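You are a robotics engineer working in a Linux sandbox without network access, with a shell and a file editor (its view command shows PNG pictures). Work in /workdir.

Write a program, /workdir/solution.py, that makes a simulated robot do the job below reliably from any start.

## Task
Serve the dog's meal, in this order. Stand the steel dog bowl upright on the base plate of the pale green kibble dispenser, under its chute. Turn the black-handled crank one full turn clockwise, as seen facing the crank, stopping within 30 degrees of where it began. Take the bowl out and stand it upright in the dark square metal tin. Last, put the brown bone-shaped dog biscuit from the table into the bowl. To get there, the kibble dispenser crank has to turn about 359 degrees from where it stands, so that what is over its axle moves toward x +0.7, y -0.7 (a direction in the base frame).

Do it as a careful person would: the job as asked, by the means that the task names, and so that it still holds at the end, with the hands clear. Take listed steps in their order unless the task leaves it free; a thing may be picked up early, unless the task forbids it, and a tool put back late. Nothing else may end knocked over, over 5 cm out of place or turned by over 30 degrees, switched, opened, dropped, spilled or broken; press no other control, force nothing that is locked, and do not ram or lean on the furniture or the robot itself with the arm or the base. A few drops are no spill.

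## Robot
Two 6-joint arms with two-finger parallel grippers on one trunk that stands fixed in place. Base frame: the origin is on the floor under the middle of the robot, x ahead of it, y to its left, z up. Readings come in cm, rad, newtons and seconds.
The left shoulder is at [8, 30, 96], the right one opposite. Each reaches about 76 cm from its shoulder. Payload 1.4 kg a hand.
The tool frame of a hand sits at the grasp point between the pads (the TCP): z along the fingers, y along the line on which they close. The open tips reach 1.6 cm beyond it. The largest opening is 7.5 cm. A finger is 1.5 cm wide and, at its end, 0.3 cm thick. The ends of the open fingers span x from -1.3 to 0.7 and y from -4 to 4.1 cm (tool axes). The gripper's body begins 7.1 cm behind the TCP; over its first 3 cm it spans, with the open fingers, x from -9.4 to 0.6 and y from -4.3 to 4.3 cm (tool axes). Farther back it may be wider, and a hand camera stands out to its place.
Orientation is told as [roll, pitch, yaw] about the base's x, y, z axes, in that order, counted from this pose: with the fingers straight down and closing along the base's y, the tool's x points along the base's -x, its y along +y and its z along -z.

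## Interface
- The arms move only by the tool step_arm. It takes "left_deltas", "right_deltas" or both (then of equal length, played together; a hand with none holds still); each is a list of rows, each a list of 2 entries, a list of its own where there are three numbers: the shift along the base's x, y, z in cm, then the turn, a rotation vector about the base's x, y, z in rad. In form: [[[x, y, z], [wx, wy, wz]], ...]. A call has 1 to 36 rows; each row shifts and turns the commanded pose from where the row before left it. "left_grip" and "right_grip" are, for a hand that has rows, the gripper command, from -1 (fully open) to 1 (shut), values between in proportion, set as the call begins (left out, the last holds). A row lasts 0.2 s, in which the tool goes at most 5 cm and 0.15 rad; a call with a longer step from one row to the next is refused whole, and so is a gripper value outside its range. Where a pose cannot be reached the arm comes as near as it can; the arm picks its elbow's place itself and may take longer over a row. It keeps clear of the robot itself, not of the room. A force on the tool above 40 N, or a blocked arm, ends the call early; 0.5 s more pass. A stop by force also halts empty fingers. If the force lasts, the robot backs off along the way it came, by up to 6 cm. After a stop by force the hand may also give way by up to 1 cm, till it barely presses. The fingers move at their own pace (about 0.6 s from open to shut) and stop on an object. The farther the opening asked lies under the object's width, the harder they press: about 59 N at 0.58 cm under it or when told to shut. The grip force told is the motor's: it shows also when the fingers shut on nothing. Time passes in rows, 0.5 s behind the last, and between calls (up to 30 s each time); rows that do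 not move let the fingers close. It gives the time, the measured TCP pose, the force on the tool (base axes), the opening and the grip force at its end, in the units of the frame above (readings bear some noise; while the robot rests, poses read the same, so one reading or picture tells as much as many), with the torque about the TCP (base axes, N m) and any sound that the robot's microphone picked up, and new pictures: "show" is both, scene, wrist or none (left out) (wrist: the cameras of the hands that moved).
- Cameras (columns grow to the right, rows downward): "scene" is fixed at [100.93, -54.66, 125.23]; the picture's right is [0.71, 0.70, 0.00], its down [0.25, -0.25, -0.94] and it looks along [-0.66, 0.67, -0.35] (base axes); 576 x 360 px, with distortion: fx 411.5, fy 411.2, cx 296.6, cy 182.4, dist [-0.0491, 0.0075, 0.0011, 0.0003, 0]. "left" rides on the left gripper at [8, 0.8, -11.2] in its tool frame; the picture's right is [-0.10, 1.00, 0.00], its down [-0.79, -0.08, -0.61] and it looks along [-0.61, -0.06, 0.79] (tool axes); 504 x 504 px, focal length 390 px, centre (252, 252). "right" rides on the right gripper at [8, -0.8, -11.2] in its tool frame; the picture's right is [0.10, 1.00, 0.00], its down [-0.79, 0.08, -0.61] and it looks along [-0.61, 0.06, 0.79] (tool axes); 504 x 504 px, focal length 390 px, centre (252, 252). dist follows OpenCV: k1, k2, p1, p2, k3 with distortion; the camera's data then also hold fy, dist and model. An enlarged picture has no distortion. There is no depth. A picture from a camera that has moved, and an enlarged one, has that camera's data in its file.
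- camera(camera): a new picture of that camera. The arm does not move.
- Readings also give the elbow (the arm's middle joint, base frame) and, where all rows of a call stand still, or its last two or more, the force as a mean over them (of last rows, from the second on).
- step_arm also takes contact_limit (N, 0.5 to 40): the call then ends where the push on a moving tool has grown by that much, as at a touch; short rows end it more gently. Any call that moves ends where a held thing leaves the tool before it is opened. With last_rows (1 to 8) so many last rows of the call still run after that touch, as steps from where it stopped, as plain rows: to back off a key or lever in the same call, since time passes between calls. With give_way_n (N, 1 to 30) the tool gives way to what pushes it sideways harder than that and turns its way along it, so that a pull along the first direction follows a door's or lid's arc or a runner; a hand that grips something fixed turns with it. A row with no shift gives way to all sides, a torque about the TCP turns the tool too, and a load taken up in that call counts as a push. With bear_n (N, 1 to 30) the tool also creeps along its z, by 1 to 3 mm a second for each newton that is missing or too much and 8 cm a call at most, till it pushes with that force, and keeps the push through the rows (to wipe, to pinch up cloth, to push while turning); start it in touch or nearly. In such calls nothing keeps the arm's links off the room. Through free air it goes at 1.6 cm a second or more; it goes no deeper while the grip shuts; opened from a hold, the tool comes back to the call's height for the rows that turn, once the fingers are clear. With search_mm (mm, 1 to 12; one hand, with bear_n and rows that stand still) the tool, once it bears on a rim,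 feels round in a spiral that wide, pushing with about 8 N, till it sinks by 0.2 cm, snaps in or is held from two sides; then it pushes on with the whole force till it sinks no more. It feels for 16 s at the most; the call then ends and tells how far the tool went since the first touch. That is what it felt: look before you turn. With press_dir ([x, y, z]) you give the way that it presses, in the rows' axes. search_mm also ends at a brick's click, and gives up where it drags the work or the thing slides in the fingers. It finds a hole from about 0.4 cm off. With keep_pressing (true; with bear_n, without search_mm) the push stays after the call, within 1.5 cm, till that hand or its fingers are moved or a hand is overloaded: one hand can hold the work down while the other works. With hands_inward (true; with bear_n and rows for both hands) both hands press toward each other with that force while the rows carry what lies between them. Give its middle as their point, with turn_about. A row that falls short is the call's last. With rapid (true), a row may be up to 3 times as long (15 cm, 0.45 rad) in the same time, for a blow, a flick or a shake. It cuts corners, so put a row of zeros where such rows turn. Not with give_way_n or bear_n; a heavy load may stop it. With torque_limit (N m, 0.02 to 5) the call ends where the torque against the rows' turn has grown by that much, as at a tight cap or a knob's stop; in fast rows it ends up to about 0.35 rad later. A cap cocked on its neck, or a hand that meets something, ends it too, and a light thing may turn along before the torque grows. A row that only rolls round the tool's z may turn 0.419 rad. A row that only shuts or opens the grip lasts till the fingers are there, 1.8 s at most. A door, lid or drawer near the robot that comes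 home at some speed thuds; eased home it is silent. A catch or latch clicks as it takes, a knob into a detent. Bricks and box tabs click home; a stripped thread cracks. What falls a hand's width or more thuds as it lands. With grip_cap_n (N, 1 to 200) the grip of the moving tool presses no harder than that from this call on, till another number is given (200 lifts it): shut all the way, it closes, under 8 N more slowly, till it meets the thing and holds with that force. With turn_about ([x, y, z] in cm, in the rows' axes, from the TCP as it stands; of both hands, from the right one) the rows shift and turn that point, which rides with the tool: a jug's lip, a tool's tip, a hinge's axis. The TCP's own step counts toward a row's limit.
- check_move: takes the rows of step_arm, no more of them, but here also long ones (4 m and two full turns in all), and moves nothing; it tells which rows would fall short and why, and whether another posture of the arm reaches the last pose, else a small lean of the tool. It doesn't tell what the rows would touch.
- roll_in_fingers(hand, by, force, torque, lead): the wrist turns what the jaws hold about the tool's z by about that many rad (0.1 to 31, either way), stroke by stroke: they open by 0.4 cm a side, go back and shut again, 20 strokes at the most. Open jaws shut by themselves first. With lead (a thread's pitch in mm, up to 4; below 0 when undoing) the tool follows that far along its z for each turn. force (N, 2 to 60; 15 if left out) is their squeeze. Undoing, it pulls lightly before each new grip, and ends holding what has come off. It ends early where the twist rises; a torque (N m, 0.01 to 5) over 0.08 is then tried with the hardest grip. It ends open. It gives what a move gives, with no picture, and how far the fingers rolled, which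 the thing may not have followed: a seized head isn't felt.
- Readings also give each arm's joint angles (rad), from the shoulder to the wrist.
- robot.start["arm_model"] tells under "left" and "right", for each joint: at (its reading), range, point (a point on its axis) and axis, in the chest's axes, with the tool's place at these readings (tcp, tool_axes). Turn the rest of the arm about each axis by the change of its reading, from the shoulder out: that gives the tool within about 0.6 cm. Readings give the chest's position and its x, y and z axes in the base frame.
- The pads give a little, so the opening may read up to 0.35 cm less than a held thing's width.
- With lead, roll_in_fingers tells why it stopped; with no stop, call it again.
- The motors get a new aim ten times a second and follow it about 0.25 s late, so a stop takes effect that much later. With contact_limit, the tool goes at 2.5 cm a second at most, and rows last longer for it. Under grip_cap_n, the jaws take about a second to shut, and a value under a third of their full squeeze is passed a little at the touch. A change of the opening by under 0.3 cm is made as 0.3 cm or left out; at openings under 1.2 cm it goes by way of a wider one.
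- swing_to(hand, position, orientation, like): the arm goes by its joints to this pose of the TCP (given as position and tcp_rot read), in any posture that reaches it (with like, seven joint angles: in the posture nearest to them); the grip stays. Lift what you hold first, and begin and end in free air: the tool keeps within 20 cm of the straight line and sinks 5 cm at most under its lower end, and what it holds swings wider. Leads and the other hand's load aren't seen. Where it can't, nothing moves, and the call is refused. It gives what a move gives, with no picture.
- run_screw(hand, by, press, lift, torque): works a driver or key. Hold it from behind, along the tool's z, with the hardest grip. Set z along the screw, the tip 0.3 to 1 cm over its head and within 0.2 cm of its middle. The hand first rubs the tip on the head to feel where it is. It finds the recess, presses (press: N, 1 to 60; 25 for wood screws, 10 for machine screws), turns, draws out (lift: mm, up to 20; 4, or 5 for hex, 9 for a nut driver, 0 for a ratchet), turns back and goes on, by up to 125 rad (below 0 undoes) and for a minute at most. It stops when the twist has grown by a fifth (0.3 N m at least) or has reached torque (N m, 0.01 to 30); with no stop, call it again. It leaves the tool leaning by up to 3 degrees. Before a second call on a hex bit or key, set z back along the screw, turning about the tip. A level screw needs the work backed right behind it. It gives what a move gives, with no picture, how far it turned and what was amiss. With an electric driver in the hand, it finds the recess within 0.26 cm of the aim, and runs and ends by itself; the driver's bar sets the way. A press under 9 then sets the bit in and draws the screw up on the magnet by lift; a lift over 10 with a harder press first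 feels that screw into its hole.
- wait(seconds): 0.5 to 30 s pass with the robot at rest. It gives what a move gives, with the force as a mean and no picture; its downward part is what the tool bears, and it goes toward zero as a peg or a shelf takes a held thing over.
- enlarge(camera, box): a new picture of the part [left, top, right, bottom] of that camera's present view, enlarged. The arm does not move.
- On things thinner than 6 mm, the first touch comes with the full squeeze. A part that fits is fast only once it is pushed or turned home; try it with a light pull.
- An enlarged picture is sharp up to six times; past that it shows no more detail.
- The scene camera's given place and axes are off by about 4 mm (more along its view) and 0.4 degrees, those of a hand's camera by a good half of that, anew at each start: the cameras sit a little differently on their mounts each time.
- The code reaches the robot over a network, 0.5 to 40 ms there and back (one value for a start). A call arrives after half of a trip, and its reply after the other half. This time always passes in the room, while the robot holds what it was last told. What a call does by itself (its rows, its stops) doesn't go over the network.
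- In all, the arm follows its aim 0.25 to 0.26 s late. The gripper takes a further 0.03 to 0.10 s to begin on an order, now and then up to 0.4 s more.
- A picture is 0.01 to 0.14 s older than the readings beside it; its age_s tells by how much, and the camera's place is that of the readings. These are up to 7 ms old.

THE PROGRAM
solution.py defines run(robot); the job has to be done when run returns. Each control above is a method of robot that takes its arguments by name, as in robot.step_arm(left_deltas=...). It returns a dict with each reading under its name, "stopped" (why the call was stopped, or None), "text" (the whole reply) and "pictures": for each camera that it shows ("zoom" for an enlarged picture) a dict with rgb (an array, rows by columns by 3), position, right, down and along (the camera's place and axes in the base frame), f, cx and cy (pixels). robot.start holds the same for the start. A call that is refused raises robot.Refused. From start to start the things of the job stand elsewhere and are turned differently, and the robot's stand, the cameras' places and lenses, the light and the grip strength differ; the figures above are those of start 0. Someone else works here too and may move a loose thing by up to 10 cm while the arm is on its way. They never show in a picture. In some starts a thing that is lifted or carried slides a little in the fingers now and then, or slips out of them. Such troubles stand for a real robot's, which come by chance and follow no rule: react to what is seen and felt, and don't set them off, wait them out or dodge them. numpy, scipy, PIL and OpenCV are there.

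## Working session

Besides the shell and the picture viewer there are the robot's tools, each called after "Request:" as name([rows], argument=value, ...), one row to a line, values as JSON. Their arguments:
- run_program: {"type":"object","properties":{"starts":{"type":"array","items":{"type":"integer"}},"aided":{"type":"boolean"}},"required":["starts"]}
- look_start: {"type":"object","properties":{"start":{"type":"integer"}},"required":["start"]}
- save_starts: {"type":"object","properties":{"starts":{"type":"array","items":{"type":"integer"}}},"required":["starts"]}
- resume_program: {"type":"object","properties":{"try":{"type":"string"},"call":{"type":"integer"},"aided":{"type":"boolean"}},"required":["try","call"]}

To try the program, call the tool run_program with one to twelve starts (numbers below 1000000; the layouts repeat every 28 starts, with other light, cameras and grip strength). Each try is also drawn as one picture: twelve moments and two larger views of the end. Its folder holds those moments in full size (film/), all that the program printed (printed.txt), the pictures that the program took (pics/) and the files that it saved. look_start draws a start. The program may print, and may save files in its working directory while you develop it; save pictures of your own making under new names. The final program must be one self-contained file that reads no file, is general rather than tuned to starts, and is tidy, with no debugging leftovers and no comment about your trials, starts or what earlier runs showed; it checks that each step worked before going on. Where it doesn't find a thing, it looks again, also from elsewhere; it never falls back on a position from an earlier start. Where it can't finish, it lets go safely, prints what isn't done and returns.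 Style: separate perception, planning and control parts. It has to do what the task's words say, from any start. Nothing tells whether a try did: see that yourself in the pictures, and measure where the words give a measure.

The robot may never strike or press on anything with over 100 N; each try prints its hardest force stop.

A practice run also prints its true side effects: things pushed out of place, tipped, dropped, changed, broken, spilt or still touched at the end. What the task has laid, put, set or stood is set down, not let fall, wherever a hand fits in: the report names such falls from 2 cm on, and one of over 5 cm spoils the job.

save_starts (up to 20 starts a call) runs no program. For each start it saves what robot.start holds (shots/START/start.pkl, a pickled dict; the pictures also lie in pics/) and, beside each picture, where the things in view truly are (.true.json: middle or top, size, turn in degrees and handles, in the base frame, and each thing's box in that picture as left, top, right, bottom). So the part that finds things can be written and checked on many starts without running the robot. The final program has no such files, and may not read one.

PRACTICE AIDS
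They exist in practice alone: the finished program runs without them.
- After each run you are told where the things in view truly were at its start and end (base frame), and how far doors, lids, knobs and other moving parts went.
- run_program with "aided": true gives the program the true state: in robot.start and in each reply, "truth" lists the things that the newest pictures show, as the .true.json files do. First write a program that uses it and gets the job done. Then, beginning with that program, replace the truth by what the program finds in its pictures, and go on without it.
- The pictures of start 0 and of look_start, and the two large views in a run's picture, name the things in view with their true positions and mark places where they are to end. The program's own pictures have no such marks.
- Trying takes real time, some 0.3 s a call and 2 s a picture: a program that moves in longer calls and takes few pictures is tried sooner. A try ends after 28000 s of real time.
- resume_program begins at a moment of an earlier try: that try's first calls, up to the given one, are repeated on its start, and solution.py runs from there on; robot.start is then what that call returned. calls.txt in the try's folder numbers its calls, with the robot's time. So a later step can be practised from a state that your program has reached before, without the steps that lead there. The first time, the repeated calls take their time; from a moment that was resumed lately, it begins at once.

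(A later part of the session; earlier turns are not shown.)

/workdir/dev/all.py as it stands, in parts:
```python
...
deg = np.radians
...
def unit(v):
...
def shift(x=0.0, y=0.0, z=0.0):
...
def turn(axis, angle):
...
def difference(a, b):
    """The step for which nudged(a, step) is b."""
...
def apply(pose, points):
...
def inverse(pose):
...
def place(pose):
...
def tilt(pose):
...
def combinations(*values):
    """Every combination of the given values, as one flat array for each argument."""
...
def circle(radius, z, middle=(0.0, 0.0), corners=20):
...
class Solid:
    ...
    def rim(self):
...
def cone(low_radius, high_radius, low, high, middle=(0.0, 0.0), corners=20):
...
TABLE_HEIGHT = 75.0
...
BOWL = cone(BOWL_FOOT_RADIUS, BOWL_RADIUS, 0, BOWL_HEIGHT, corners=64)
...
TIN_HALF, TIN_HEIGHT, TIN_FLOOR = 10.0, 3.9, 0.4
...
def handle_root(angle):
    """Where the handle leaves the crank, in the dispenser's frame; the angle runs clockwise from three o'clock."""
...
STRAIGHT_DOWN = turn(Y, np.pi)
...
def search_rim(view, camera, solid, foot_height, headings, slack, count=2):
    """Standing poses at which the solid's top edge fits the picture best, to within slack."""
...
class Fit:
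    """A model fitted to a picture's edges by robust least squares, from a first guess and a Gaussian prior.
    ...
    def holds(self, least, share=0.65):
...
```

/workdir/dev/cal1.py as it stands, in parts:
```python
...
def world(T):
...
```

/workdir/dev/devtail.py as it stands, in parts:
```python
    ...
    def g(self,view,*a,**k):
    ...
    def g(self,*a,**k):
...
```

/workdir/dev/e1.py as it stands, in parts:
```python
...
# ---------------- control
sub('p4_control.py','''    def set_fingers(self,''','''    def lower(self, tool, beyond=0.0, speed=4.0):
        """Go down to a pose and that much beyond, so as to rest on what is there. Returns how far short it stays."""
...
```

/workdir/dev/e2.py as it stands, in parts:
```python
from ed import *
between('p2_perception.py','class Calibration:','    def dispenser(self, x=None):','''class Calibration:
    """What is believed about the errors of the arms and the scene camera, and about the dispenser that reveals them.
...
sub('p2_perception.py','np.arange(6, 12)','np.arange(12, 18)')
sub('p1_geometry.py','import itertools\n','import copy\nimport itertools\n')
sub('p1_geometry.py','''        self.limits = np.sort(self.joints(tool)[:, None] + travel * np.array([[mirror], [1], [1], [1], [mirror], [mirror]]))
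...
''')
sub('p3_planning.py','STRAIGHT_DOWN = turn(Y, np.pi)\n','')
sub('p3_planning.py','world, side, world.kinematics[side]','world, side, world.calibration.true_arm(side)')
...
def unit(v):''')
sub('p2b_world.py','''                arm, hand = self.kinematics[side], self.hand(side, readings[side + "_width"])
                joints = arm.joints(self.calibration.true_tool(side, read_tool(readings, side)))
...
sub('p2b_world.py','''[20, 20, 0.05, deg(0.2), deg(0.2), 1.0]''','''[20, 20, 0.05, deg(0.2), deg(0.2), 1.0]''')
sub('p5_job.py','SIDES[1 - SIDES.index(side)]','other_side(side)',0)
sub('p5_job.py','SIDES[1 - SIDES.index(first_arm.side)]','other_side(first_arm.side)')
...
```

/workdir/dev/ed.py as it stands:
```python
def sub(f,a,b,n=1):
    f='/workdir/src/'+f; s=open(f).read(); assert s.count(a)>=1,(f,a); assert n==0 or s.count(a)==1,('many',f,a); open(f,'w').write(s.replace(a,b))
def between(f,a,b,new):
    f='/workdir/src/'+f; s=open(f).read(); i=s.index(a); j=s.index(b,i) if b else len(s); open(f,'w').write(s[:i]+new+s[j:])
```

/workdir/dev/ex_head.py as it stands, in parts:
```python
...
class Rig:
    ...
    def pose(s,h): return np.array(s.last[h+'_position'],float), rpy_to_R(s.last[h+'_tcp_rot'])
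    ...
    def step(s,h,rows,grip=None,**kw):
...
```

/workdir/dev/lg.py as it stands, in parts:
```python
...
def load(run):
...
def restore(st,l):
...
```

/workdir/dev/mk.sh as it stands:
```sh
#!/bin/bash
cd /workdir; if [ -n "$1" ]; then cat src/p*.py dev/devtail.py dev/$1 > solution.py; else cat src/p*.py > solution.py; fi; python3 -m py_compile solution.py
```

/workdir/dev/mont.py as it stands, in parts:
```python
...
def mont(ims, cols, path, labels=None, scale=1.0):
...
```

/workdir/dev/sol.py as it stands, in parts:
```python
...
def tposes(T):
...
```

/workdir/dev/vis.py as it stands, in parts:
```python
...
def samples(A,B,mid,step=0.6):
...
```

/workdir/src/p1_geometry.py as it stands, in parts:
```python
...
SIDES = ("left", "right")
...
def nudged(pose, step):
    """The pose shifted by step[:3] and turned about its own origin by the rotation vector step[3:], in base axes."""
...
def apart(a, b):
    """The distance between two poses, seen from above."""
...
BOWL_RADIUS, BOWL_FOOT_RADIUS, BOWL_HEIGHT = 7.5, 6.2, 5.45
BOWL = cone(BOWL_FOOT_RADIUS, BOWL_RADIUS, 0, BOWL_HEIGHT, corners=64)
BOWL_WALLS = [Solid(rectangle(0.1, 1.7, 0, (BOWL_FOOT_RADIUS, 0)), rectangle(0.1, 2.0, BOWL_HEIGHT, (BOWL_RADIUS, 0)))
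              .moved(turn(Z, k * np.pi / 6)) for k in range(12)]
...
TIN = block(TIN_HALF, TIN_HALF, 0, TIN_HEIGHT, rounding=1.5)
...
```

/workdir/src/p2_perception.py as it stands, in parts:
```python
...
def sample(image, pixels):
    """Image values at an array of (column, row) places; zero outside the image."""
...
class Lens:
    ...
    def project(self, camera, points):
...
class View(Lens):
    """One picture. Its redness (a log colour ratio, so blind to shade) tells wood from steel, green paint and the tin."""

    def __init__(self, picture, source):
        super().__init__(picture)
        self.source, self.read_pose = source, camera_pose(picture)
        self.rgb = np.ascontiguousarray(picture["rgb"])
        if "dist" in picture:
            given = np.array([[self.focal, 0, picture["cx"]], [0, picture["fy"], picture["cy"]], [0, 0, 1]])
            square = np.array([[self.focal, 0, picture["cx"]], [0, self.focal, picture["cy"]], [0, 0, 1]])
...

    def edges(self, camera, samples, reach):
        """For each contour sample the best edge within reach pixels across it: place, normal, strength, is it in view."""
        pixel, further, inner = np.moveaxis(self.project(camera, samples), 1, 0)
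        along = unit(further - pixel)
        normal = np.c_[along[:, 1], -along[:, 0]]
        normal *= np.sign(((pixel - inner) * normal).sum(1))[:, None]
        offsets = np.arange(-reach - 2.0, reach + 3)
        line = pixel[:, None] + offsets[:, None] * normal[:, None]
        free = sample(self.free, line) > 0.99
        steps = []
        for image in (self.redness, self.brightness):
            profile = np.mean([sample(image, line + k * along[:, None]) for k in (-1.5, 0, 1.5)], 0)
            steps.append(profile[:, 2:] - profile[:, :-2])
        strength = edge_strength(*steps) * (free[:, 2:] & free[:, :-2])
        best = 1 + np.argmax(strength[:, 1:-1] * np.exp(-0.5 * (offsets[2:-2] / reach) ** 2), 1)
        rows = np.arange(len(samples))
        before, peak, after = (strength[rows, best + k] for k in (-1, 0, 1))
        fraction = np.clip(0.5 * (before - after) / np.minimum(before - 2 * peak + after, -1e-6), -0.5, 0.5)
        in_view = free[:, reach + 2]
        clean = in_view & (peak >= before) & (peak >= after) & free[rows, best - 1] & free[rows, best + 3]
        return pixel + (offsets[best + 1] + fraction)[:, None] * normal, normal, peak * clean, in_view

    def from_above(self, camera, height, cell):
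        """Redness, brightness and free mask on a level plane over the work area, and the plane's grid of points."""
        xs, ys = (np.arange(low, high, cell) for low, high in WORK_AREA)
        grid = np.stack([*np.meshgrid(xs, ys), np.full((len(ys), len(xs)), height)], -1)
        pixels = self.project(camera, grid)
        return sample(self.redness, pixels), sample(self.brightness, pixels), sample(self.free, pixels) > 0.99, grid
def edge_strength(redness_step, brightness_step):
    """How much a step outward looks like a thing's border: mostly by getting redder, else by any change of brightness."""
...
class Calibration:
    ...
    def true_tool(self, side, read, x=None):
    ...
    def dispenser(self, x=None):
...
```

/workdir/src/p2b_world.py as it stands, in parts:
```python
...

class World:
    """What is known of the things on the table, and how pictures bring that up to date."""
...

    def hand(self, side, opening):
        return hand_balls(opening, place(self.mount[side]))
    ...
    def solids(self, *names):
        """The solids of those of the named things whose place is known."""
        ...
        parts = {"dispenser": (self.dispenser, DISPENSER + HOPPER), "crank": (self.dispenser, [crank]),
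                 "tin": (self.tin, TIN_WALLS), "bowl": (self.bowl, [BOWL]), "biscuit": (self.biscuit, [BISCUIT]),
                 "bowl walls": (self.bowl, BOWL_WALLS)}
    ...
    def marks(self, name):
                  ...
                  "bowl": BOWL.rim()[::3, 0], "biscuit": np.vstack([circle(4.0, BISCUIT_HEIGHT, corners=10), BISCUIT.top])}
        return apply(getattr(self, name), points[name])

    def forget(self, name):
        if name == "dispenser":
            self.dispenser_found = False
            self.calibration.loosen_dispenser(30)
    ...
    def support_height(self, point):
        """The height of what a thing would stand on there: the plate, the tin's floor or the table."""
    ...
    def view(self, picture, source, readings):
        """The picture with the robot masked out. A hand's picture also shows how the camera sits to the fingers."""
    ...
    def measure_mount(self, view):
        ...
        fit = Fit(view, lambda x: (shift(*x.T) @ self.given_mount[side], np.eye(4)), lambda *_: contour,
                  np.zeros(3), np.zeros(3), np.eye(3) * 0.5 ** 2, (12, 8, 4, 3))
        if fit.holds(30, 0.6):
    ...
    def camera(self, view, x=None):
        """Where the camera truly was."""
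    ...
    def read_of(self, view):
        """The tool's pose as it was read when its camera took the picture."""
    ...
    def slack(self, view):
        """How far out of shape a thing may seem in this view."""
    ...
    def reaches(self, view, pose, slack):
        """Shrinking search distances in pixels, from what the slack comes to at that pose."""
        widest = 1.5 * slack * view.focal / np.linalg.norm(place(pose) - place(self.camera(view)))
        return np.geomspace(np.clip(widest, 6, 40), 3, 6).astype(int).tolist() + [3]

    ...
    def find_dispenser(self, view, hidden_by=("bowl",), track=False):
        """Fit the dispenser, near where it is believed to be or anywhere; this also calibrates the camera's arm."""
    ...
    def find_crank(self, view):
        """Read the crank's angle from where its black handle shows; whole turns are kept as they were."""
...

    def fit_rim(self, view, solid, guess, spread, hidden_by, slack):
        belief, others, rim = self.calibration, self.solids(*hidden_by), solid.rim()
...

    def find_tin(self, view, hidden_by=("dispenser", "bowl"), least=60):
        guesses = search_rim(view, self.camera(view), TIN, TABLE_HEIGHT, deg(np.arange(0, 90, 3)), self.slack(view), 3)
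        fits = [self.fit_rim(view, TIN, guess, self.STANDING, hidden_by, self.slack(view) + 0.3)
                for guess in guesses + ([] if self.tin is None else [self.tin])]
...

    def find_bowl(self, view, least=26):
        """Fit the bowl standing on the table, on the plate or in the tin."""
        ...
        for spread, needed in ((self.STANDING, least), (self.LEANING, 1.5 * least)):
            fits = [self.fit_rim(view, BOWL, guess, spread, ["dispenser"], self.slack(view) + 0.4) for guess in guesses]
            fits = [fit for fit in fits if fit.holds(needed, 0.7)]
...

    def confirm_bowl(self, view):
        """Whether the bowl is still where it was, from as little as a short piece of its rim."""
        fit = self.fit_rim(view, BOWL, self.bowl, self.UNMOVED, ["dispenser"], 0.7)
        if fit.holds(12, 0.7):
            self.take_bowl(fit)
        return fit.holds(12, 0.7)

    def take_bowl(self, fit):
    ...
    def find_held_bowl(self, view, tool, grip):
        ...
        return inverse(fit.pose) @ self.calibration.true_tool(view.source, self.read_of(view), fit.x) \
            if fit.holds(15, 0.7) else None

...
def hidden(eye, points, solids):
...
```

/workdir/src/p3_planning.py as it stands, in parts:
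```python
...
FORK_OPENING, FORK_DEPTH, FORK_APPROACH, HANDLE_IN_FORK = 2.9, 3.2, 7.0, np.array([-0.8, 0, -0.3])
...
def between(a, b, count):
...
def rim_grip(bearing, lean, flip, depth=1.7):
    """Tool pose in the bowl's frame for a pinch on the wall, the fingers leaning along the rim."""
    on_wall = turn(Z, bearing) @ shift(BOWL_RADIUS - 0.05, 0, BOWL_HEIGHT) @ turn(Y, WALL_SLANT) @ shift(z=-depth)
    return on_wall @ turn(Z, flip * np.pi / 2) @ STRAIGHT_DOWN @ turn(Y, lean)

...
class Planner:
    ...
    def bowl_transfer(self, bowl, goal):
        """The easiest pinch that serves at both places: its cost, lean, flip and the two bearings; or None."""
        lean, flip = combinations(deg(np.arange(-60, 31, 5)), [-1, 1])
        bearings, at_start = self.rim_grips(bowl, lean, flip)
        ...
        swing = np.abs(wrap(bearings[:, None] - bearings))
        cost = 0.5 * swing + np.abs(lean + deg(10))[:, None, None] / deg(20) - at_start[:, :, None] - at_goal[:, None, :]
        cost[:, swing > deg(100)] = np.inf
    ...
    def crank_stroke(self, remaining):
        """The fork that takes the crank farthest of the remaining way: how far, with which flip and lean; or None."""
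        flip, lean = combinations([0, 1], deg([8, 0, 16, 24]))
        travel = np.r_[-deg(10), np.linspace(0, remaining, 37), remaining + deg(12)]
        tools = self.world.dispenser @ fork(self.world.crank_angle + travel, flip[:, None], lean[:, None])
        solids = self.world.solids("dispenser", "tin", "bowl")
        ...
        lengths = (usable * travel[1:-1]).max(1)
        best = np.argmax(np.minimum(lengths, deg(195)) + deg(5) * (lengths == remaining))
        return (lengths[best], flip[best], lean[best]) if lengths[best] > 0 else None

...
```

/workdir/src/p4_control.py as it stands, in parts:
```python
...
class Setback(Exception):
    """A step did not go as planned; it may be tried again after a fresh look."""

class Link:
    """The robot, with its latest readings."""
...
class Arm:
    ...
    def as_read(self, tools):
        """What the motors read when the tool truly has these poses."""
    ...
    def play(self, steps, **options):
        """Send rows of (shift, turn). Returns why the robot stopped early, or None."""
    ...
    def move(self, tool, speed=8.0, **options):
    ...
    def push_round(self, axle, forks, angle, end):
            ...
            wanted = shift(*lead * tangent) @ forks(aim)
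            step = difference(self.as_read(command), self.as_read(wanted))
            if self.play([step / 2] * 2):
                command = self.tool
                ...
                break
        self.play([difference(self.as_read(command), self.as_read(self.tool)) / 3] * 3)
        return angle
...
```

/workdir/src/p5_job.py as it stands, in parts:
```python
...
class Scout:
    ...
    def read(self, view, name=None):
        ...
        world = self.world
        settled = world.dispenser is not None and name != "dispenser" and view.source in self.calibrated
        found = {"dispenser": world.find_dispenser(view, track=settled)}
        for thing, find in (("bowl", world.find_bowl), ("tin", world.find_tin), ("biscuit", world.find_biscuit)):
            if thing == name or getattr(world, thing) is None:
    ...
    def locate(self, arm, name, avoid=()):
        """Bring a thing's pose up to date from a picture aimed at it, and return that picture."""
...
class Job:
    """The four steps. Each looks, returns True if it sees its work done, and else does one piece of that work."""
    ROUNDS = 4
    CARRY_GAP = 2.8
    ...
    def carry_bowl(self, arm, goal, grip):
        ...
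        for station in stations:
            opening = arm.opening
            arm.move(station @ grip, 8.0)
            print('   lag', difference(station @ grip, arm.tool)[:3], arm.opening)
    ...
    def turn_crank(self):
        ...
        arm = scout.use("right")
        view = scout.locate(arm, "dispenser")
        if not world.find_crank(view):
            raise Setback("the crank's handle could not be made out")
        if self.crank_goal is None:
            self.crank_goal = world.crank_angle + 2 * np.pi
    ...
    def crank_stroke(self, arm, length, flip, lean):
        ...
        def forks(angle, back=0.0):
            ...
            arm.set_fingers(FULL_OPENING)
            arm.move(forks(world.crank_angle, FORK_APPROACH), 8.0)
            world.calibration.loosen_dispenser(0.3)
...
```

View /workdir/dev/a.png

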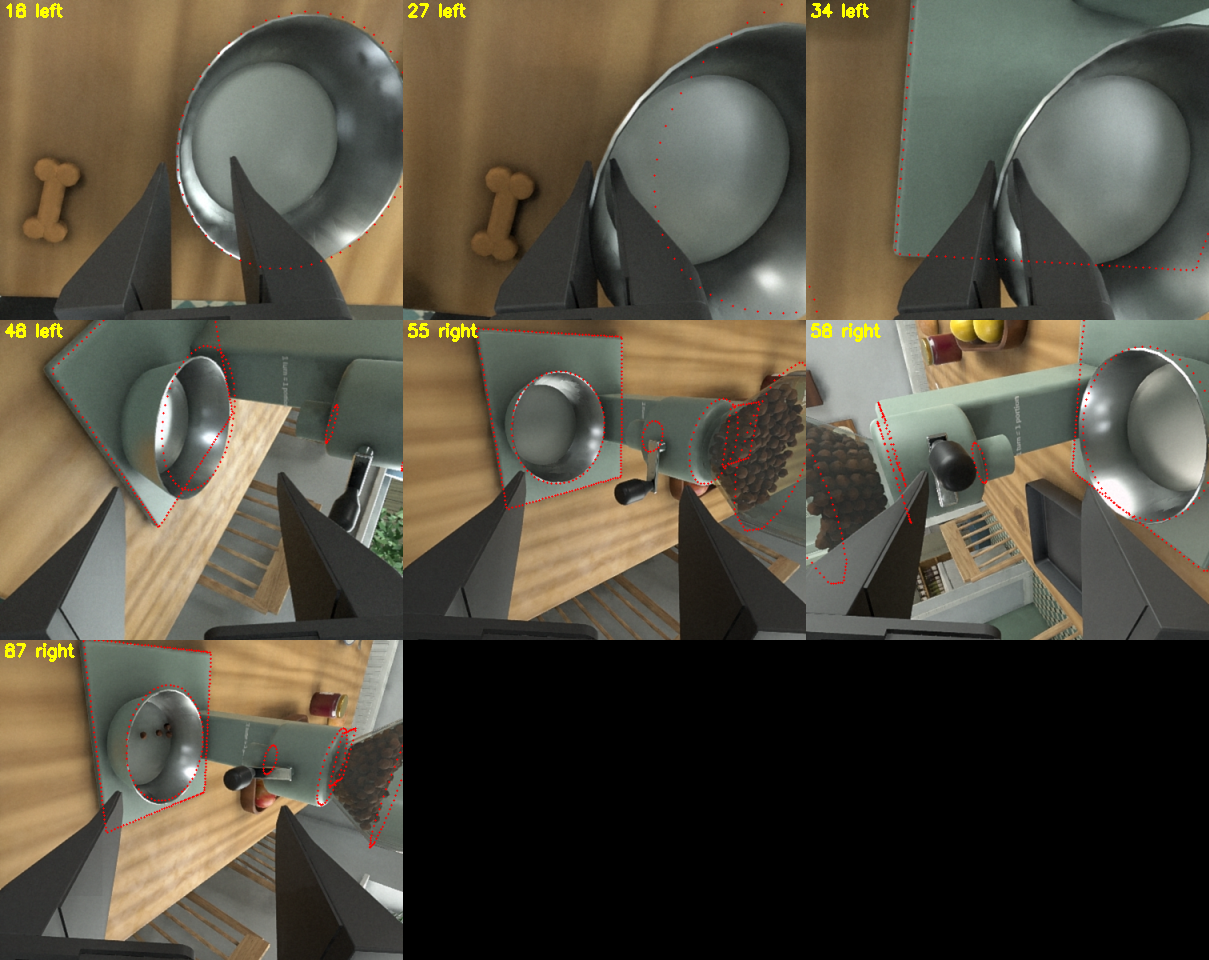

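```bash
cd /workdir/dev; cat > e3.py <<'EOF'
from ed import *
between('p2_perception.py','    def edges(self, camera, samples, reach):','    def from_above','''    def edges(self, camera, samples, reach):
        """For each contour sample the best edge within reach grains across it: place, normal, strength, is it in view.

        A grain is a pixel, or close up the size of the models' own roughness; the normals are scaled to measure grains.
        """
        pixel, further, inner = np.moveaxis(self.project(camera, samples), 1, 0)
        grain = np.maximum(1, self.ROUGHNESS * self.focal / np.linalg.norm(samples[:, 0] - place(camera), axis=1))[:, None]
        along = unit(further - pixel) * grain
        normal = np.c_[along[:, 1], -along[:, 0]]
        normal *= np.sign(((pixel - inner) * normal).sum(1))[:, None]
        offsets = np.arange(-reach - 2.0, reach + 3)
        line = pixel[:, None] + offsets[:, None] * normal[:, None]
        free = sample(self.free, line) > 0.99
        steps = []
        for image in (self.redness, self.brightness):
            profile = np.mean([sample(image, line + k * along[:, None]) for k in (-1.5, 0, 1.5)], 0)
            steps.append(profile[:, 2:] - profile[:, :-2])
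        strength = edge_strength(*steps) * (free[:, 2:] & free[:, :-2])
        best = 1 + np.argmax(strength[:, 1:-1] * np.exp(-0.5 * (offsets[2:-2] / reach) ** 2), 1)
        rows = np.arange(len(samples))
        before, peak, after = (strength[rows, best + k] for k in (-1, 0, 1))
        fraction = np.clip(0.5 * (before - after) / np.minimum(before - 2 * peak + after, -1e-6), -0.5, 0.5)
        in_view = free[:, reach + 2]
        clean = in_view & (peak >= before) & (peak >= after) & free[rows, best - 1] & free[rows, best + 3]
        return pixel + (offsets[best + 1] + fraction)[:, None] * normal, normal / grain ** 2, peak * clean, in_view

''')
sub('p2_perception.py','''green paint and the tin."""
''','''green paint and the tin."""
    ROUGHNESS = 0.09
''')
sub('p2b_world.py','''        """Shrinking search distances in pixels, from what the slack comes to at that pose."""
        widest = 1.5 * slack * view.focal / np.linalg.norm(place(pose) - place(self.camera(view)))
''','''        """Shrinking search distances in grains, from what the slack comes to at that pose."""
        widest = 1.5 * slack / max(view.ROUGHNESS, np.linalg.norm(place(pose) - place(self.camera(view))) / view.focal)
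''')
sub('p2b_world.py','''(12, 8, 4, 3))''','''(5, 3, 2, 2))''')
sub('p3_planning.py','''    return on_wall @ turn(Z, flip * np.pi / 2) @ STRAIGHT_DOWN @ turn(Y, lean)''','''    centred = shift(1.05 + 1.9 * lean)  # the fingers widen to one side; the middle of what touches faces the bowl's axis
    return on_wall @ turn(Z, flip * np.pi / 2) @ STRAIGHT_DOWN @ centred @ turn(Y, lean)''')
sub('p3_planning.py','np.arange(-60, 31, 5)','np.arange(-60, 11, 5)')
sub('p3_planning.py','np.abs(lean + deg(10))[:, None, None] / deg(20)','np.abs(lean + deg(20))[:, None, None] / deg(25)')
sub('p3_planning.py','''        flip, lean = combinations([0, 1], deg([8, 0, 16, 24]))
        travel = np.r_[-deg(10), np.linspace(0, remaining, 37), remaining + deg(12)]
''','''        lean, flip = combinations(deg([8, 0, 16, 24]), [0, 1])
        wanted = remaining if remaining < deg(200) else np.pi
        travel = np.r_[-deg(5), np.linspace(0, wanted, 19), wanted + deg(12)]
''')
sub('p3_planning.py','''        best = np.argmax(np.minimum(lengths, deg(195)) + deg(5) * (lengths == remaining))
''','''        best = np.argmax(lengths - np.abs(lean - deg(8)))
''')
sub('p4_control.py','''            step = difference(self.as_read(command), self.as_read(wanted))
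            if self.play([step / 2] * 2):''','''            if self.play(in_rows(difference(self.as_read(command), self.as_read(wanted)))):''')
sub('p4_control.py','''self.play([difference(self.as_read(command), self.as_read(self.tool)) / 3] * 3)''','''self.play(in_rows(difference(self.as_read(command), self.as_read(self.tool))))''')
sub('p4_control.py','''class Link:''','''def in_rows(step):
    """A step cut into equal, gentle rows."""
    count = int(max(np.linalg.norm(step[:3]) / 1.5, np.linalg.norm(step[3:]) / 0.13)) + 1
    return [step / count] * count


class Link:''')
sub('p2b_world.py','''        return apply(getattr(self, name), points[name])''','''        points["crank"] = np.vstack([points["dispenser"][::2], place(handle_root(np.arange(0, 6.2, 0.2)) @ shift(y=-4))])
        return apply(getattr(self, name), points[name])''')
sub('p2b_world.py','''    def hand(self, side, opening):''','''    crank = dispenser

    def hand(self, side, opening):''')
sub('p2b_world.py','''        if name == "dispenser":
            self.dispenser_found = False''','''        if name in ("dispenser", "crank"):
            self.dispenser_found = False''')
sub('p5_job.py','''             "tin": (''','''             "crank": (["dispenser"], [26, 32], [70, 80, 90]),
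             "tin": (''')
sub('p5_job.py','''name != "dispenser" and''','''name not in ("dispenser", "crank") and''')
sub('p5_job.py','''        for thing, find in ((''','''        found["crank"] = name == "crank" and found["dispenser"] and world.find_crank(view)
        for thing, find in ((''')
sub('p5_job.py','''        view = scout.locate(arm, "dispenser")
        if not world.find_crank(view):
            raise Setback("the crank's handle could not be made out")
''','''        view = scout.locate(arm, "crank")
''')
sub('p5_job.py','''            arm.move(forks(world.crank_angle, FORK_APPROACH), 8.0)''','''            arm.move(shift(*-FORK_APPROACH * dispenser[:3, Y]) @ arm.tool, 8.0)''')
sub('p5_job.py','ROUNDS = 4','ROUNDS = 5')
EOF
python3 e3.py; ./mk.sh none.py; cat > t6.py <<'EOF'
from lg import *
L,st=load('013'); 
for l in L:
    w,v=restore(st,l); T=l['truth']; b=T['dog food bowl']
    if l['n'] in (27,34):
        tool=w.calibration.true_tool('left',w.read_of(v)); g=inverse(shift(1.05+1.9*deg(20))) ; grip=rim_grip(deg(150),deg(20),1)@turn(Y,-deg(20))@g@turn(Y,deg(20))
        f=w.fit_rim(v,BOWL,tool@inverse(grip),w.HELD*1.5,[],1.0); print(l['n'],f.matched,f.seen,f.surprise,apply(f.pose,[(0,0,2.8)])[0],np.degrees(tilt(f.pose)),b['centre'],b['tilt'])
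    elif l['n']>4:
        w.find_dispenser(v,track=True); f=w.fit_rim(v,BOWL,shift(*b['centre'][:2],b['foot_top_z'][0]),w.STANDING,['dispenser'],0.7); print(l['n'],f.matched,f.seen,place(f.pose)[:2]-b['centre'][:2],place(w.mount[l['source']])-place(w.given_mount[l['source']]),end=' | ')
        w.mount_shifts[l['source']]=[]; w.measure_mount(View(l['picture'],l['source'])); print(w.mount_shifts[l['source']] if l['readings'][l['source']+'_width']>7.4 else '')
EOF
python3 t6.py
```

```text
6 27 30 [ 0.23 -0.17] [-0.02  0.08 -0.  ] | [array([-0.03,  0.08,  0.03])]
8 27 29 [ 0.26 -0.15] [-0.03  0.08  0.01] | [array([-0.03,  0.09,  0.01])]
10 47 55 [ 0.14 -0.08] [-0.03  0.08  0.04] | [array([ 0.02,  0.13, -0.09])]
18 42 44 [ 0.06 -0.08] [-0.03  0.08  0.04] | 
27 13 15 2.052835941957181 [34.89 10.92 78.5 ] 7.903082348270041 [34.5, 10.8, 78.7] 8
34 10 13 2.111019265801438 [60.8   0.9  81.58] 7.37519173839391 [60.2, 0.9, 81.8] 5
46 52 56 [ 0.37 -0.02] [-0.01  0.08 -0.03] | [array([-0.  ,  0.08, -0.03])]
48 55 64 [0.41 0.  ] [-0.01  0.08 -0.02] | [array([ 0.02,  0.08, -0.07])]
51 42 64 [0.2  0.23] [-0.07 -0.04  0.09] | [array([-0.07, -0.04,  0.09])]
53 46 63 [0.17 0.08] [-0.06 -0.05  0.1 ] | [array([-0.06, -0.03,  0.12])]
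55 40 62 [0.19 0.07] [-0.06 -0.05  0.09] | [array([-0.06, -0.03,  0.11])]
58 28 52 [0.21 0.32] [-0.05 -0.05  0.06] | [array([-0.06, -0.04, -0.04])]
68 42 64 [0.17 0.23] [-0.06 -0.05  0.06] | [array([-0.07, -0.03,  0.06])]
72 26 36 [ 0.4 -0. ] [-0.06 -0.04  0.05] | [array([-0.06, -0.02,  0.01])]
87 42 64 [0.22 0.1 ] [-0.06 -0.04  0.05] | [array([-0.06, -0.04,  0.07])]
89 38 64 [0.16 0.19] [-0.06 -0.05  0.05] | [array([-0.05, -0.05,  0.08])]
92 11 11 [0.57 0.43] [-0.06 -0.05  0.05] | [array([-0.06, -0.04,  0.08])]
94 38 64 [0.08 0.23] [-0.06 -0.05  0.05] | [array([-0.07, -0.03,  0.06])]
97 24 27 [0.62 0.25] [-0.06 -0.05  0.05] | [array([-0.07, -0.04,  0.09])]
```

```bash
cd /workdir/dev; cat > t7.py <<'EOF'
from lg import *
L,st=load('013'); ims=[]
for l in L:
    if l['n'] not in (18,48,55,58,87,10): continue
    w,v=restore(st,l); T=l['truth']; b=T['dog food bowl']
    w.find_dispenser(v,track=True); f=w.fit_rim(v,BOWL,shift(*b['centre'][:2],b['foot_top_z'][0]),w.STANDING,['dispenser'],0.7)
    S=apply(f.pose,BOWL.rim()); found,normal,strength,inv=v.edges(f.camera,S,3); p=v.project(f.camera,S[:,0]); e=((p-found)*normal).sum(1)
    c=p.mean(0); r=np.abs(p-c).max()*1.15; k=210/r
    M=np.array([[k,0,210-k*c[0]],[0,k,210-k*c[1]]]); im=cv2.warpAffine(v.rgb,M,(420,420),flags=cv2.INTER_CUBIC)
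    for q,ee,s,pp in zip(found,e,strength,p):
        cv2.circle(im,tuple(((pp-c)*k+210).astype(int)),1,(0,0,255),-1)
        cv2.circle(im,tuple(((q-c)*k+210).astype(int)),1,(0,255,0) if abs(ee)<1.3 and s>0.4 else (255,0,0) if s>0.4 else (255,255,0),-1)
    for R,z,col in((4.9,0.35,(255,0,255)),(6.2,0,(0,255,255))):
        for q in v.project(f.camera,apply(f.pose,circle(R,z,corners=30))): cv2.circle(im,tuple(((q-c)*k+210).astype(int)),1,col,-1)
    ims.append(im)
mont(ims,3,'a.png')
EOF
python3 t7.py
```

```text
(no output)
```

View /workdir/dev/a.png

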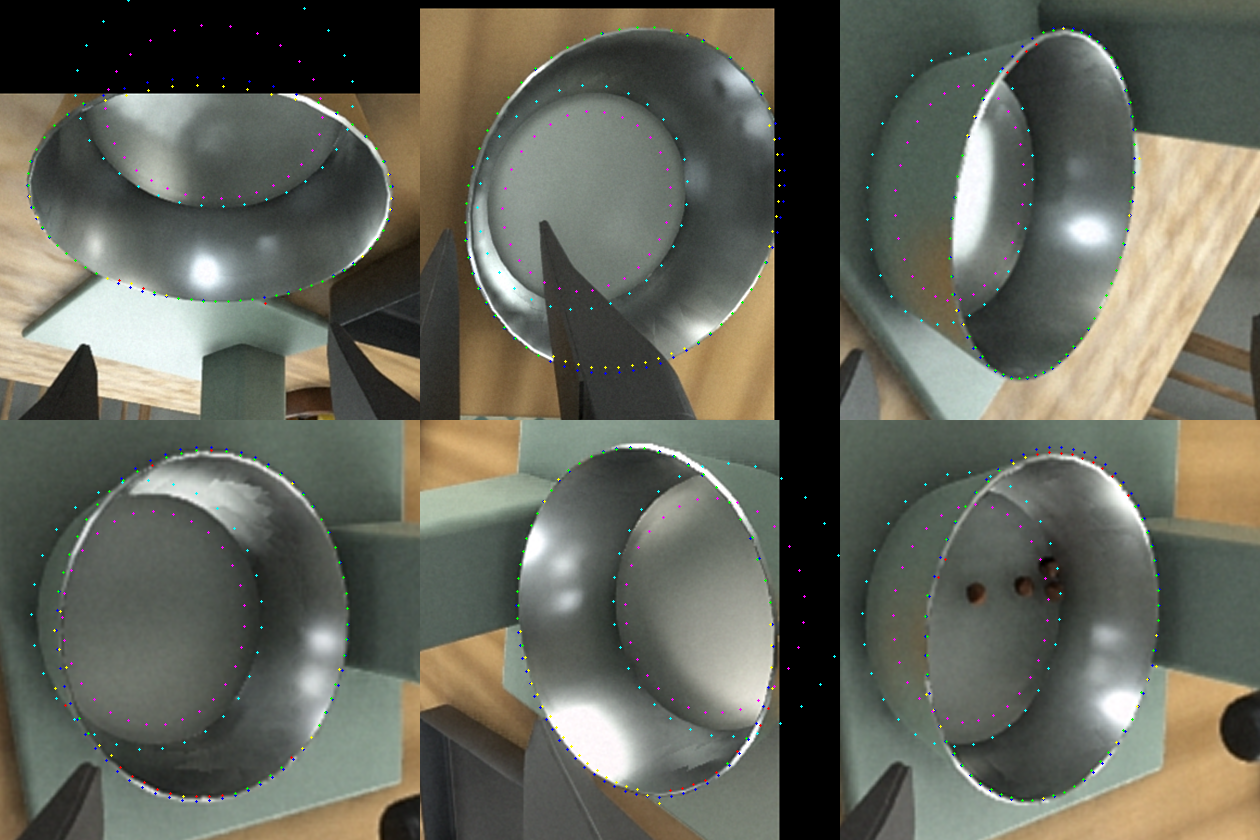

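```bash
cd /workdir/dev; cat > t8.py <<'EOF'
from lg import *
L,st=load('013'); V=[]
for l in L:
    if l['n'] not in (18,48,55,58,87,10,46,53,68,94): continue
    w,v=restore(st,l); b=l['truth']['dog food bowl']
    w.find_dispenser(v,track=True); V.append((v,w.fit_rim(v,BOWL,shift(*b['centre'][:2],b['foot_top_z'][0]),w.STANDING,['dispenser'],0.7)))
for z in (0.1,0.3,0.5):
    print(z,end=': ')
    for R in np.arange(5.5,6.05,0.1):
        S=cone(R,R,0,z,corners=48).rim(); n=0
        for v,f in V:
            found,normal,strength,inv=v.edges(f.camera,apply(f.pose,S),3); e=((v.project(f.camera,apply(f.pose,S[:,0]))-found)*normal).sum(1)
            n+=((abs(e)<1)&(strength>0.4)).sum()
        print(f'{R:.1f}:{n}',end=' ')
    print()
EOF
python3 t8.py
```

```text
0.1: 5.5:14 5.6:29 5.7:49 5.8:70 5.9:130 6.0:172 
0.3: 5.5:27 5.6:51 5.7:96 5.8:142 5.9:133 6.0:100 
0.5: 5.5:68 5.6:116 5.7:134 5.8:107 5.9:51 6.0:35 
```

```bash
cd /workdir/dev; cat > e4.py <<'EOF'
from ed import *
sub('p1_geometry.py','''BOWL_WALLS = ''','''BOWL_FLOOR = cone(6.03, 6.03, 0, 0.12, corners=48)
BOWL_WALLS = ''')
sub('p2b_world.py','''class World:''','''def bowl_contour(eye):
    """The bowl's rim, and as much of its floor's edge as shows over the rim, in the bowl's frame."""
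    floor = BOWL_FLOOR.rim()
    at_rim = floor[:, 0] + (eye - floor[:, 0]) * BOWL_HEIGHT / max(eye[Z], BOWL_HEIGHT)
    return np.concatenate([BOWL.rim(), floor[np.hypot(at_rim[:, X], at_rim[:, Y]) < BOWL_RADIUS - 0.5]])


def tin_contour(eye):
    return TIN.rim()


class World:''')
between('p2b_world.py','    def fit_rim(self,','    def find_tin','''    def fit_thing(self, view, own_contour, guess, spread, hidden_by, slack):
        """Fit a loose thing's pose, and the calibration with it."""
        belief, others = self.calibration, self.solids(*hidden_by)
        mean = np.r_[belief.x, np.zeros(6)]
        covariance = np.diag(np.r_[belief.x * 0, spread ** 2])
        covariance[:-6, :-6] = belief.covariance

        def contour(camera, pose):
            samples = own_contour(place(inverse(pose) @ camera))
            return samples[~hidden(place(camera), apply(pose, samples[:, 0]), others)]

        return Fit(view, lambda x: (self.camera(view, x), nudged(guess, x[..., -6:])), contour,
                   mean, mean, covariance, self.reaches(view, guess, slack))

''')
sub('p2b_world.py','self.fit_rim(view, TIN,','self.fit_thing(view, tin_contour,')
sub('p2b_world.py','self.fit_rim(view, BOWL,','self.fit_thing(view, bowl_contour,',0)
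EOF
python3 e4.py; cat > t9.py <<'EOF'
from lg import *
out=pickle.load(open('cal.pkl','rb')); R=[]
for s in [int(a) for a in sys.argv[1:]]:
    L,st=load(f'012_start{s}'); T0={}
    for l in L: T0.update(l['truth'])
    TP=tposes(T0); w=World(st); errs={'left':[],'right':[]}
    for l in L:
        v=w.view(l['picture'],l['source'],l['readings']); side=l['source']
        pre=w.camera(v); ok=w.find_dispenser(v,track=side!='scene' and len(errs[side])>=2)
        if side!='scene':
            t=[r for r in out[s,side][0] if r[4]==l['n']]; m=inverse(w.mount[side])
            errs[side].append(np.r_[difference(t[0][1]@m,pre@m),ok] if t else np.r_[[np.nan]*6,ok])
        for g in search_rim(v,w.camera(v),BOWL,75.4,[0.],w.slack(v)+0.2,3):
            for k,sp in enumerate((w.STANDING,w.LEANING)):
                f=w.fit_thing(v,bowl_contour,shift(*place(g)[:2],w.support_height(place(g))),sp,['dispenser'],w.slack(v)+0.4)
                R.append((s,l['n'],side=='scene',k,f.matched,f.seen,f.surprise,apart(f.pose,TP['bowl'])))
    for side in SIDES:
        e=np.array(errs[side]); print(s,side[0],'ok',int(e[:,6].sum()),'pos',np.linalg.norm(e[:,:3],axis=1).round(1),'rot',np.degrees(np.nanmedian(np.linalg.norm(e[2:,3:6],axis=1))).round(2))
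    print('disp err',place(w.dispenser)-place(TP['dispenser']))
pickle.dump(R,open(f'R{sys.argv[1]}.pkl','wb'))
EOF
(python3 t9.py 0 5 16 & python3 t9.py 21 35; wait); python3 - <<'EOF'
import pickle,numpy as np
R=np.array(pickle.load(open('R0.pkl','rb'))+pickle.load(open('R21.pkl','rb')),float)
for k in (0,1):
    r=R[(R[:,3]==k)&(R[:,4]>=20)&(R[:,6]<45)]; r=r[np.argsort(-r[:,4]/r[:,5])]
    print('false',[(int(a[4]),int(a[5]),round(a[7],1)) for a in r[r[:,7]>1.5]][:14])
    print('true low',[(int(a[4]),int(a[5])) for a in r[r[:,7]<=1.5]][-22:],(r[:,7]<=1.5).sum())
EOF
```

```text
21 l ok 14 pos [0.2 0.6 0.3 0.3 0.3 0.2 0.3 0.3 0.2 0.2 0.3 0.2 0.2 0.2] rot 0.31
21 r ok 14 pos [0.7 0.4 0.4 0.2 0.5 0.4 0.3 nan 0.4 0.6 0.2 0.1 0.3 0.3] rot 0.54
disp err [0.17 0.18 0.  ]
35 l ok 14 pos [0.6 0.4 0.2 0.3 0.4 0.3 0.4 0.3 0.6 0.3 0.2 0.2 0.3 nan] rot 0.5
35 r ok 14 pos [1.1 0.3 0.2 0.6 0.2 0.9 0.1 0.3 0.2 nan 0.3 nan 0.3 0.6] rot 0.42
disp err [ 0.21 -0.13  0.  ]
0 l ok 14 pos [0.9 0.7 0.3 0.4 0.3 0.3 0.4 0.3 0.3 0.3 0.5 0.2 0.3 0.3] rot 0.47
0 r ok 14 pos [1.2 nan 0.5 0.2 0.1 0.4 0.2 0.4 0.4 0.4 0.5 0.7 0.2 nan] rot 0.47
disp err [ 0.21 -0.01  0.  ]
5 l ok 13 pos [0.2 0.2 0.3 0.4 0.5 0.3 0.1 0.4 0.2 0.3 0.1 0.3 0.4 0.1] rot 0.32
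5 r ok 10 pos [0.8 0.2 0.4 nan 0.5 0.3 0.7 0.3 nan 0.3 nan 0.3 nan 0.5] rot 0.62
disp err [0.11 0.03 0.  ]
16 l ok 14 pos [0.5 0.3 0.3 0.2 0.4 0.4 0.3 0.4 0.2 0.3 nan 0.6 0.8 0.6] rot 0.33
16 r ok 12 pos [nan 1.1 0.4 0.3 nan nan 1.  0.8 0.3 0.1 1.  0.5 nan 0.4] rot 0.69
disp err [ 0.17 -0.09  0.  ]
false [(24, 34, np.float64(60.8)), (45, 76, np.float64(32.5)), (42, 78, np.float64(44.5)), (41, 77, np.float64(37.9)), (39, 75, np.float64(32.0)), (39, 77, np.float64(41.4)), (32, 64, np.float64(34.4)), (34, 75, np.float64(43.2)), (34, 78, np.float64(37.8)), (26, 64, np.float64(61.7)), (24, 64, np.float64(20.4)), (24, 64, np.float64(25.2)), (28, 78, np.float64(43.7)), (22, 64, np.float64(42.9))]
true low [(67, 76), (29, 33), (36, 42), (29, 34), (39, 46), (33, 39), (26, 32), (25, 31), (50, 62), (51, 64), (43, 55), (25, 32), (25, 33), (55, 73), (28, 39), (35, 51), (30, 44), (28, 44), (36, 65), (54, 104), (28, 55), (34, 75)] 31
false [(64, 64, np.float64(37.8)), (60, 64, np.float64(42.5)), (20, 23, np.float64(55.5)), (52, 64, np.float64(36.6)), (20, 27, np.float64(48.3)), (47, 64, np.float64(39.5)), (45, 64, np.float64(35.8)), (49, 75, np.float64(41.0)), (22, 34, np.float64(59.9)), (49, 76, np.float64(33.0)), (41, 64, np.float64(34.5)), (40, 64, np.float64(39.8)), (48, 78, np.float64(44.3)), (22, 37, np.float64(38.5))]
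true low [(28, 32), (21, 24), (40, 46), (31, 36), (36, 42), (69, 81), (27, 32), (53, 63), (46, 55), (27, 33), (52, 64), (33, 41), (20, 25), (35, 44), (58, 74), (43, 55), (35, 45), (39, 51), (29, 40), (41, 64), (48, 75), (63, 105)] 33
```

```bash
cd /workdir/dev; cat > e5.py <<'EOF'
from ed import *
between('p2b_world.py','    def find_bowl(self','    def confirm_bowl','''    def find_bowl(self, view):
        """Fit the bowl standing on the table, the plate or the tin; near its last place it may also lean on an edge."""
        guesses = search_rim(view, self.camera(view), BOWL, TABLE_HEIGHT + TIN_FLOOR, [0.0], self.slack(view) + 0.2, 3)
        guesses += [] if self.bowl is None else [self.bowl]
        guesses = [shift(*place(guess)[:2], self.support_height(place(guess))) for guess in guesses]

        def near(pose, distance):
            return self.bowl is not None and apart(pose, self.bowl) < distance

        def fitted(guess, spread):
            return self.fit_thing(view, bowl_contour, guess, spread, ["dispenser"], self.slack(view) + 0.4)

        fits = [fitted(guess, self.STANDING) for guess in guesses]
        fits = [fit for fit in fits if fit.holds(32) or near(fit.pose, 3) and fit.holds(26, 0.5)]
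        most = max([fit.matched for fit in fits], default=0)
        leaning = [fitted(guess, self.LEANING) for guess in guesses if near(guess, 12)]
        fits += [fit for fit in leaning if fit.holds(max(40, 1.2 * most)) and tilt(fit.pose) > deg(3)]
        if fits:
            self.take_bowl(max(fits, key=lambda fit: fit.matched))
        return bool(fits)

''')
sub('p2b_world.py','''        if fit.holds(12, 0.7):
            self.take_bowl(fit)
        return fit.holds(12, 0.7)''','''        if fit.holds(12, 0.55):
            self.take_bowl(fit)
        return fit.holds(12, 0.55)''')
sub('p2b_world.py','fit.holds(15, 0.7)','fit.holds(15, 0.6)')
sub('p5_job.py','''            opening = arm.opening
''','''            opening, world.bowl = arm.opening, shift(*place(station)[:2], TABLE_HEIGHT)
''')
EOF
python3 e5.py; ./mk.sh none.py
```

```text
(no output)
```

Request:
run_program(starts=[0], aided=true)

```text
start 0: the program ran to its end; ended at 262 s after 162 calls; force stops 0; side effects: none; picture: runs/014_start0/film.png
truly, at the start (base frame, cm): dog food bowl middle [38.1, 10.0, 77.8], turned -130.0 degrees; kibble dispenser stand top [61.5, 2.1, 76.2], turned -45.0 degrees; kibble dispenser crank middle [61.9, -2.3, 98.1], turned to 1.2 degrees (shut 0.0, open 360.0); brownie tray top [52.5, 30.8, 75.4], turned -126.0 degrees; dog biscuit middle [23.5, 16.3, 75.5], turned -144.0 degrees; brownie tray middle [52.5, 30.8, 77.0], turned -126.0 degrees; kibble dispenser middle [63.6, 4.2, 98.5], turned -45.0 degrees
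truly, at the end (base frame, cm): dog food bowl middle [63.2, 3.2, 79.0], turned -122.0 degrees; kibble dispenser stand top [63.2, 2.4, 76.2], turned -44.0 degrees; kibble dispenser crank middle [63.5, -2.0, 97.7], turned to 368.5 degrees (shut 0.0, open 360.0); brownie tray top [52.5, 30.8, 75.4], turned -126.0 degrees; dog biscuit middle [23.5, 16.3, 75.5], turned -144.0 degrees; brownie tray middle [52.5, 30.8, 77.0], turned -126.0 degrees
truly, parts that move: kibble dispenser crank turns from 0 (shut) to 360 (open) degrees: 1.2 at the start, 1.2 to 368.5 on the way, 368.5 at the end

  [83] right find_crank 182 true 183.6
  [83] right find_bowl [61.9  3.3 76.2] 0 err [ 0.2  0.4 -0. ] -0
[83] crank_stroke 181 flip 1 lean 8
  [86] right find_crank 184 true 183.6
[90] set_fingers (2.9,) -> 2.89
[107] push_round 184 -> 373: 372
[109] set_fingers (7.5,) -> 7.46
  [112] right find_dispenser [63.5  4.1 75. ] -45 err [-0.3 -0.1  0. ] 0
  [112] right find_crank 375 true 368.4
[112] bowl_transfer left -1.6 lean -55 flip -1 [120.   97.5]
[112] bowl_transfer right -
  [115] left find_dispenser [63.7  4.1 75. ] -45 err [-0.  -0.1  0. ] -0
  [117] left find_dispenser [63.6  4.2 75. ] -45 err [-0.1 -0.1  0. ] 0
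  [119] left find_tin [52.8 30.9 75. ] 54 err [ 0.3  0.1 -0. ] 0
  [121] left find_bowl [62.3  2.7 76.2] -0 err [ 0.6 -0.2 -0. ] -0
[121] bowl_transfer left -1.5 lean -55 flip -1 [120.   97.5]
[121] bowl_transfer right -
[121] bowl_transfer left -1.5 lean -55 flip -1 [120.   97.5]
[123] set_fingers (7.5,) -> 7.5
[128] set_fingers (3.0,) -> 3.06
  [129] left confirm_bowl [62.4  2.8 76.2] -0 err [-0.8 -0.4  0. ] 0
[132] lower left short 3.17 off [ 0.35 -0.13  3.17] F [1.2, -1.2, 2.1]
[134] set_fingers (3.0,) -> 3.06
[137] set_fingers (7.5,) -> 7.5
Setback: the fingers came down on something.
[137] bowl_transfer left -1.5 lean -55 flip -1 [120.   97.5]
[137] bowl_transfer right -
  [139] left find_tin [52.8 30.9 75. ] 54 err [ 0.3  0.1 -0. ] 0
  [141] left find_bowl [63.8  2.9 76.2] 0 err [ 0.6 -0.3 -0. ] -0
[141] bowl_transfer left -1.0 lean -60 flip 1 [180. 195.]
[141] bowl_transfer right -
[141] bowl_transfer left -1.0 lean -60 flip 1 [180. 195.]
[143] set_fingers (7.5,) -> 7.5
[147] set_fingers (3.0,) -> 3.06
  [148] left confirm_bowl [63.5  2.9 76.2] 0 err [ 0.3 -0.3 -0. ] 0
[151] lower left short 2.90 off [ 0.3  -0.03  2.9 ] F [-1.5, -0.4, 2.3]
[153] set_fingers (3.0,) -> 3.06
[156] set_fingers (7.5,) -> 7.5
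Setback: the fingers came down on something.
[156] bowl_transfer left -0.9 lean -60 flip 1 [172.5 195. ]
[156] bowl_transfer right -
  [159] left find_tin [52.9 31.  75. ] 54 err [ 0.4  0.2 -0. ] 0
  [161] left find_bowl [63.8  2.7 76.2] -0 err [ 0.6 -0.5 -0. ] -0
[161] bowl_transfer left -
[161] bowl_transfer right -
Setback: neither arm can take the bowl there.
[161] bowl_transfer left -
[161] bowl_transfer right -
Setback: neither arm can take the bowl there.
[161] bowl_transfer left -
[161] bowl_transfer right -
Setback: neither arm can take the bowl there.
Not done: stand the bowl in the tin; put the biscuit into the bowl.
cpu 67
```

```bash
cd /workdir; sed -n 8,46p runs/014_start0/printed.txt | cut -c1-150; cd dev; python3 - <<'EOF'
from lg import *
L,st=load('014')
for l in L: print(l['n'],l['truth']['kibble dispenser stand_top']['top'][:2],l['truth']['dog food bowl']['centre'][:2],end=' | ')
EOF
python3 lg.py 014 17,18,19,26,27,33,34,35,121,129,141,148 0.8 3
```

```text
  [10] right find_bowl [38.2 10.2 75. ] 2 err [0.1 0.2 0. ] -0
  [10] right find_tin [52.9 31.3 74.9] 54 err [ 0.4  0.5 -0.1] -0
[10] bowl_transfer left -2.3 lean -50 flip -1 [120. 120.]
[10] bowl_transfer right -3.0 lean -45 flip -1 [142.5 142.5]
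[10] bowl_transfer right -3.0 lean -45 flip -1 [142.5 142.5]
[12] set_fingers (7.5,) -> 7.5
[16] set_fingers (3.0,) -> 3.03
  [17] right confirm_bowl [38.3 10.2 75. ] 2 err [0.2 0.2 0. ] -0
[21] lower right short -0.34 off [-0.07 -0.42 -0.34] F [-0.9, -1.8, 2.1]
[25] set_fingers (0,) -> 0.59
  [27] held NOT SEEN centre [37.51  9.1  79.2 ] tilt 4 true [37.6, 9.5, 78.9] 3
   lag [-0.37 -0.09  0.44] 0.59
   lag [0.12 0.24 0.  ] 0.59
   lag [-0.01  0.16  0.01] 0.59
   lag [-0.17 -0.04 -0.02] 0.59
  [34] held NOT SEEN centre [61.23  2.21 81.72] tilt 1 true [61.0, 2.9, 81.3] 1
[36] lower right short 0.52 off [0.5  0.21 0.52] F [-7.4, -5.2, 2.5]
[38] set_fingers (3.0,) -> 2.99
[41] set_fingers (7.5,) -> 7.49
[41] bowl_transfer left -2.3 lean -55 flip -1 [120. 120.]
[41] bowl_transfer right -2.9 lean -45 flip -1 [142.5 142.5]
  [44] right find_dispenser [63.5  4.5 75. ] -45 err [-0.2  0.2  0. ] -0
  [46] right find_bowl [61.4  3.3 76.2] 0 err [-0.3  0.4 -0. ] -0
  [48] right find_dispenser [63.6  4.5 75. ] -45 err [-0.1  0.2  0. ] -0
  [48] right find_crank 4 true 1.2
  [48] right find_bowl [61.6  3.4 76.2] 0 err [-0.1  0.5 -0. ] 0
[48] crank_stroke 180 flip 0 lean 8
  [51] right find_crank 1 true 1.2
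[55] set_fingers (2.9,) -> 2.91
[74] push_round 1 -> 193: 190
[76] set_fingers (7.5,) -> 7.5
  [83] right find_dispenser [63.6  4.4 75. ] -44 err [-0.1  0.2  0. ] 1
  [83] right find_crank 182 true 183.6
  [83] right find_bowl [61.9  3.3 76.2] 0 err [ 0.2  0.4 -0. ] -0
[83] crank_stroke 181 flip 1 lean 8
  [86] right find_crank 184 true 183.6
[90] set_fingers (2.9,) -> 2.89
[107] push_round 184 -> 373: 372
[109] set_fingers (7.5,) -> 7.46
1 [61.5, 2.1] [38.1, 10.0] | 4 [61.5, 2.1] [38.1, 10.0] | 6 [61.5, 2.1] [38.1, 10.0] | 8 [61.5, 2.1] [38.1, 10.0] | 10 [61.5, 2.1] [38.1, 10.0] | 17 [61.5, 2.1] [38.1, 10.0] | 27 [61.5, 2.1] [37.6, 9.5] | 34 [61.5, 2.1] [61.0, 2.9] | 44 [61.6, 2.1] [61.7, 2.9] | 46 [61.6, 2.1] [61.7, 2.9] | 48 [61.6, 2.1] [61.7, 2.9] | 51 [61.6, 2.1] [61.7, 2.9] | 80 [61.6, 2.1] [61.7, 2.9] | 83 [61.6, 2.1] [61.7, 2.9] | 86 [61.6, 2.1] [61.7, 2.9] | 112 [61.6, 2.1] [61.7, 2.9] | 115 [61.6, 2.1] [61.7, 2.9] | 117 [61.6, 2.1] [61.7, 2.9] | 119 [61.6, 2.1] [61.7, 2.9] | 121 [61.6, 2.1] [61.7, 2.9] | 129 [63.2, 2.4] [63.2, 3.2] | 139 [63.2, 2.4] [63.2, 3.2] | 141 [63.2, 2.4] [63.2, 3.2] | 148 [63.2, 2.4] [63.2, 3.2] | 159 [63.2, 2.4] [63.2, 3.2] | 161 [63.2, 2.4] [63.2, 3.2] | 
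```

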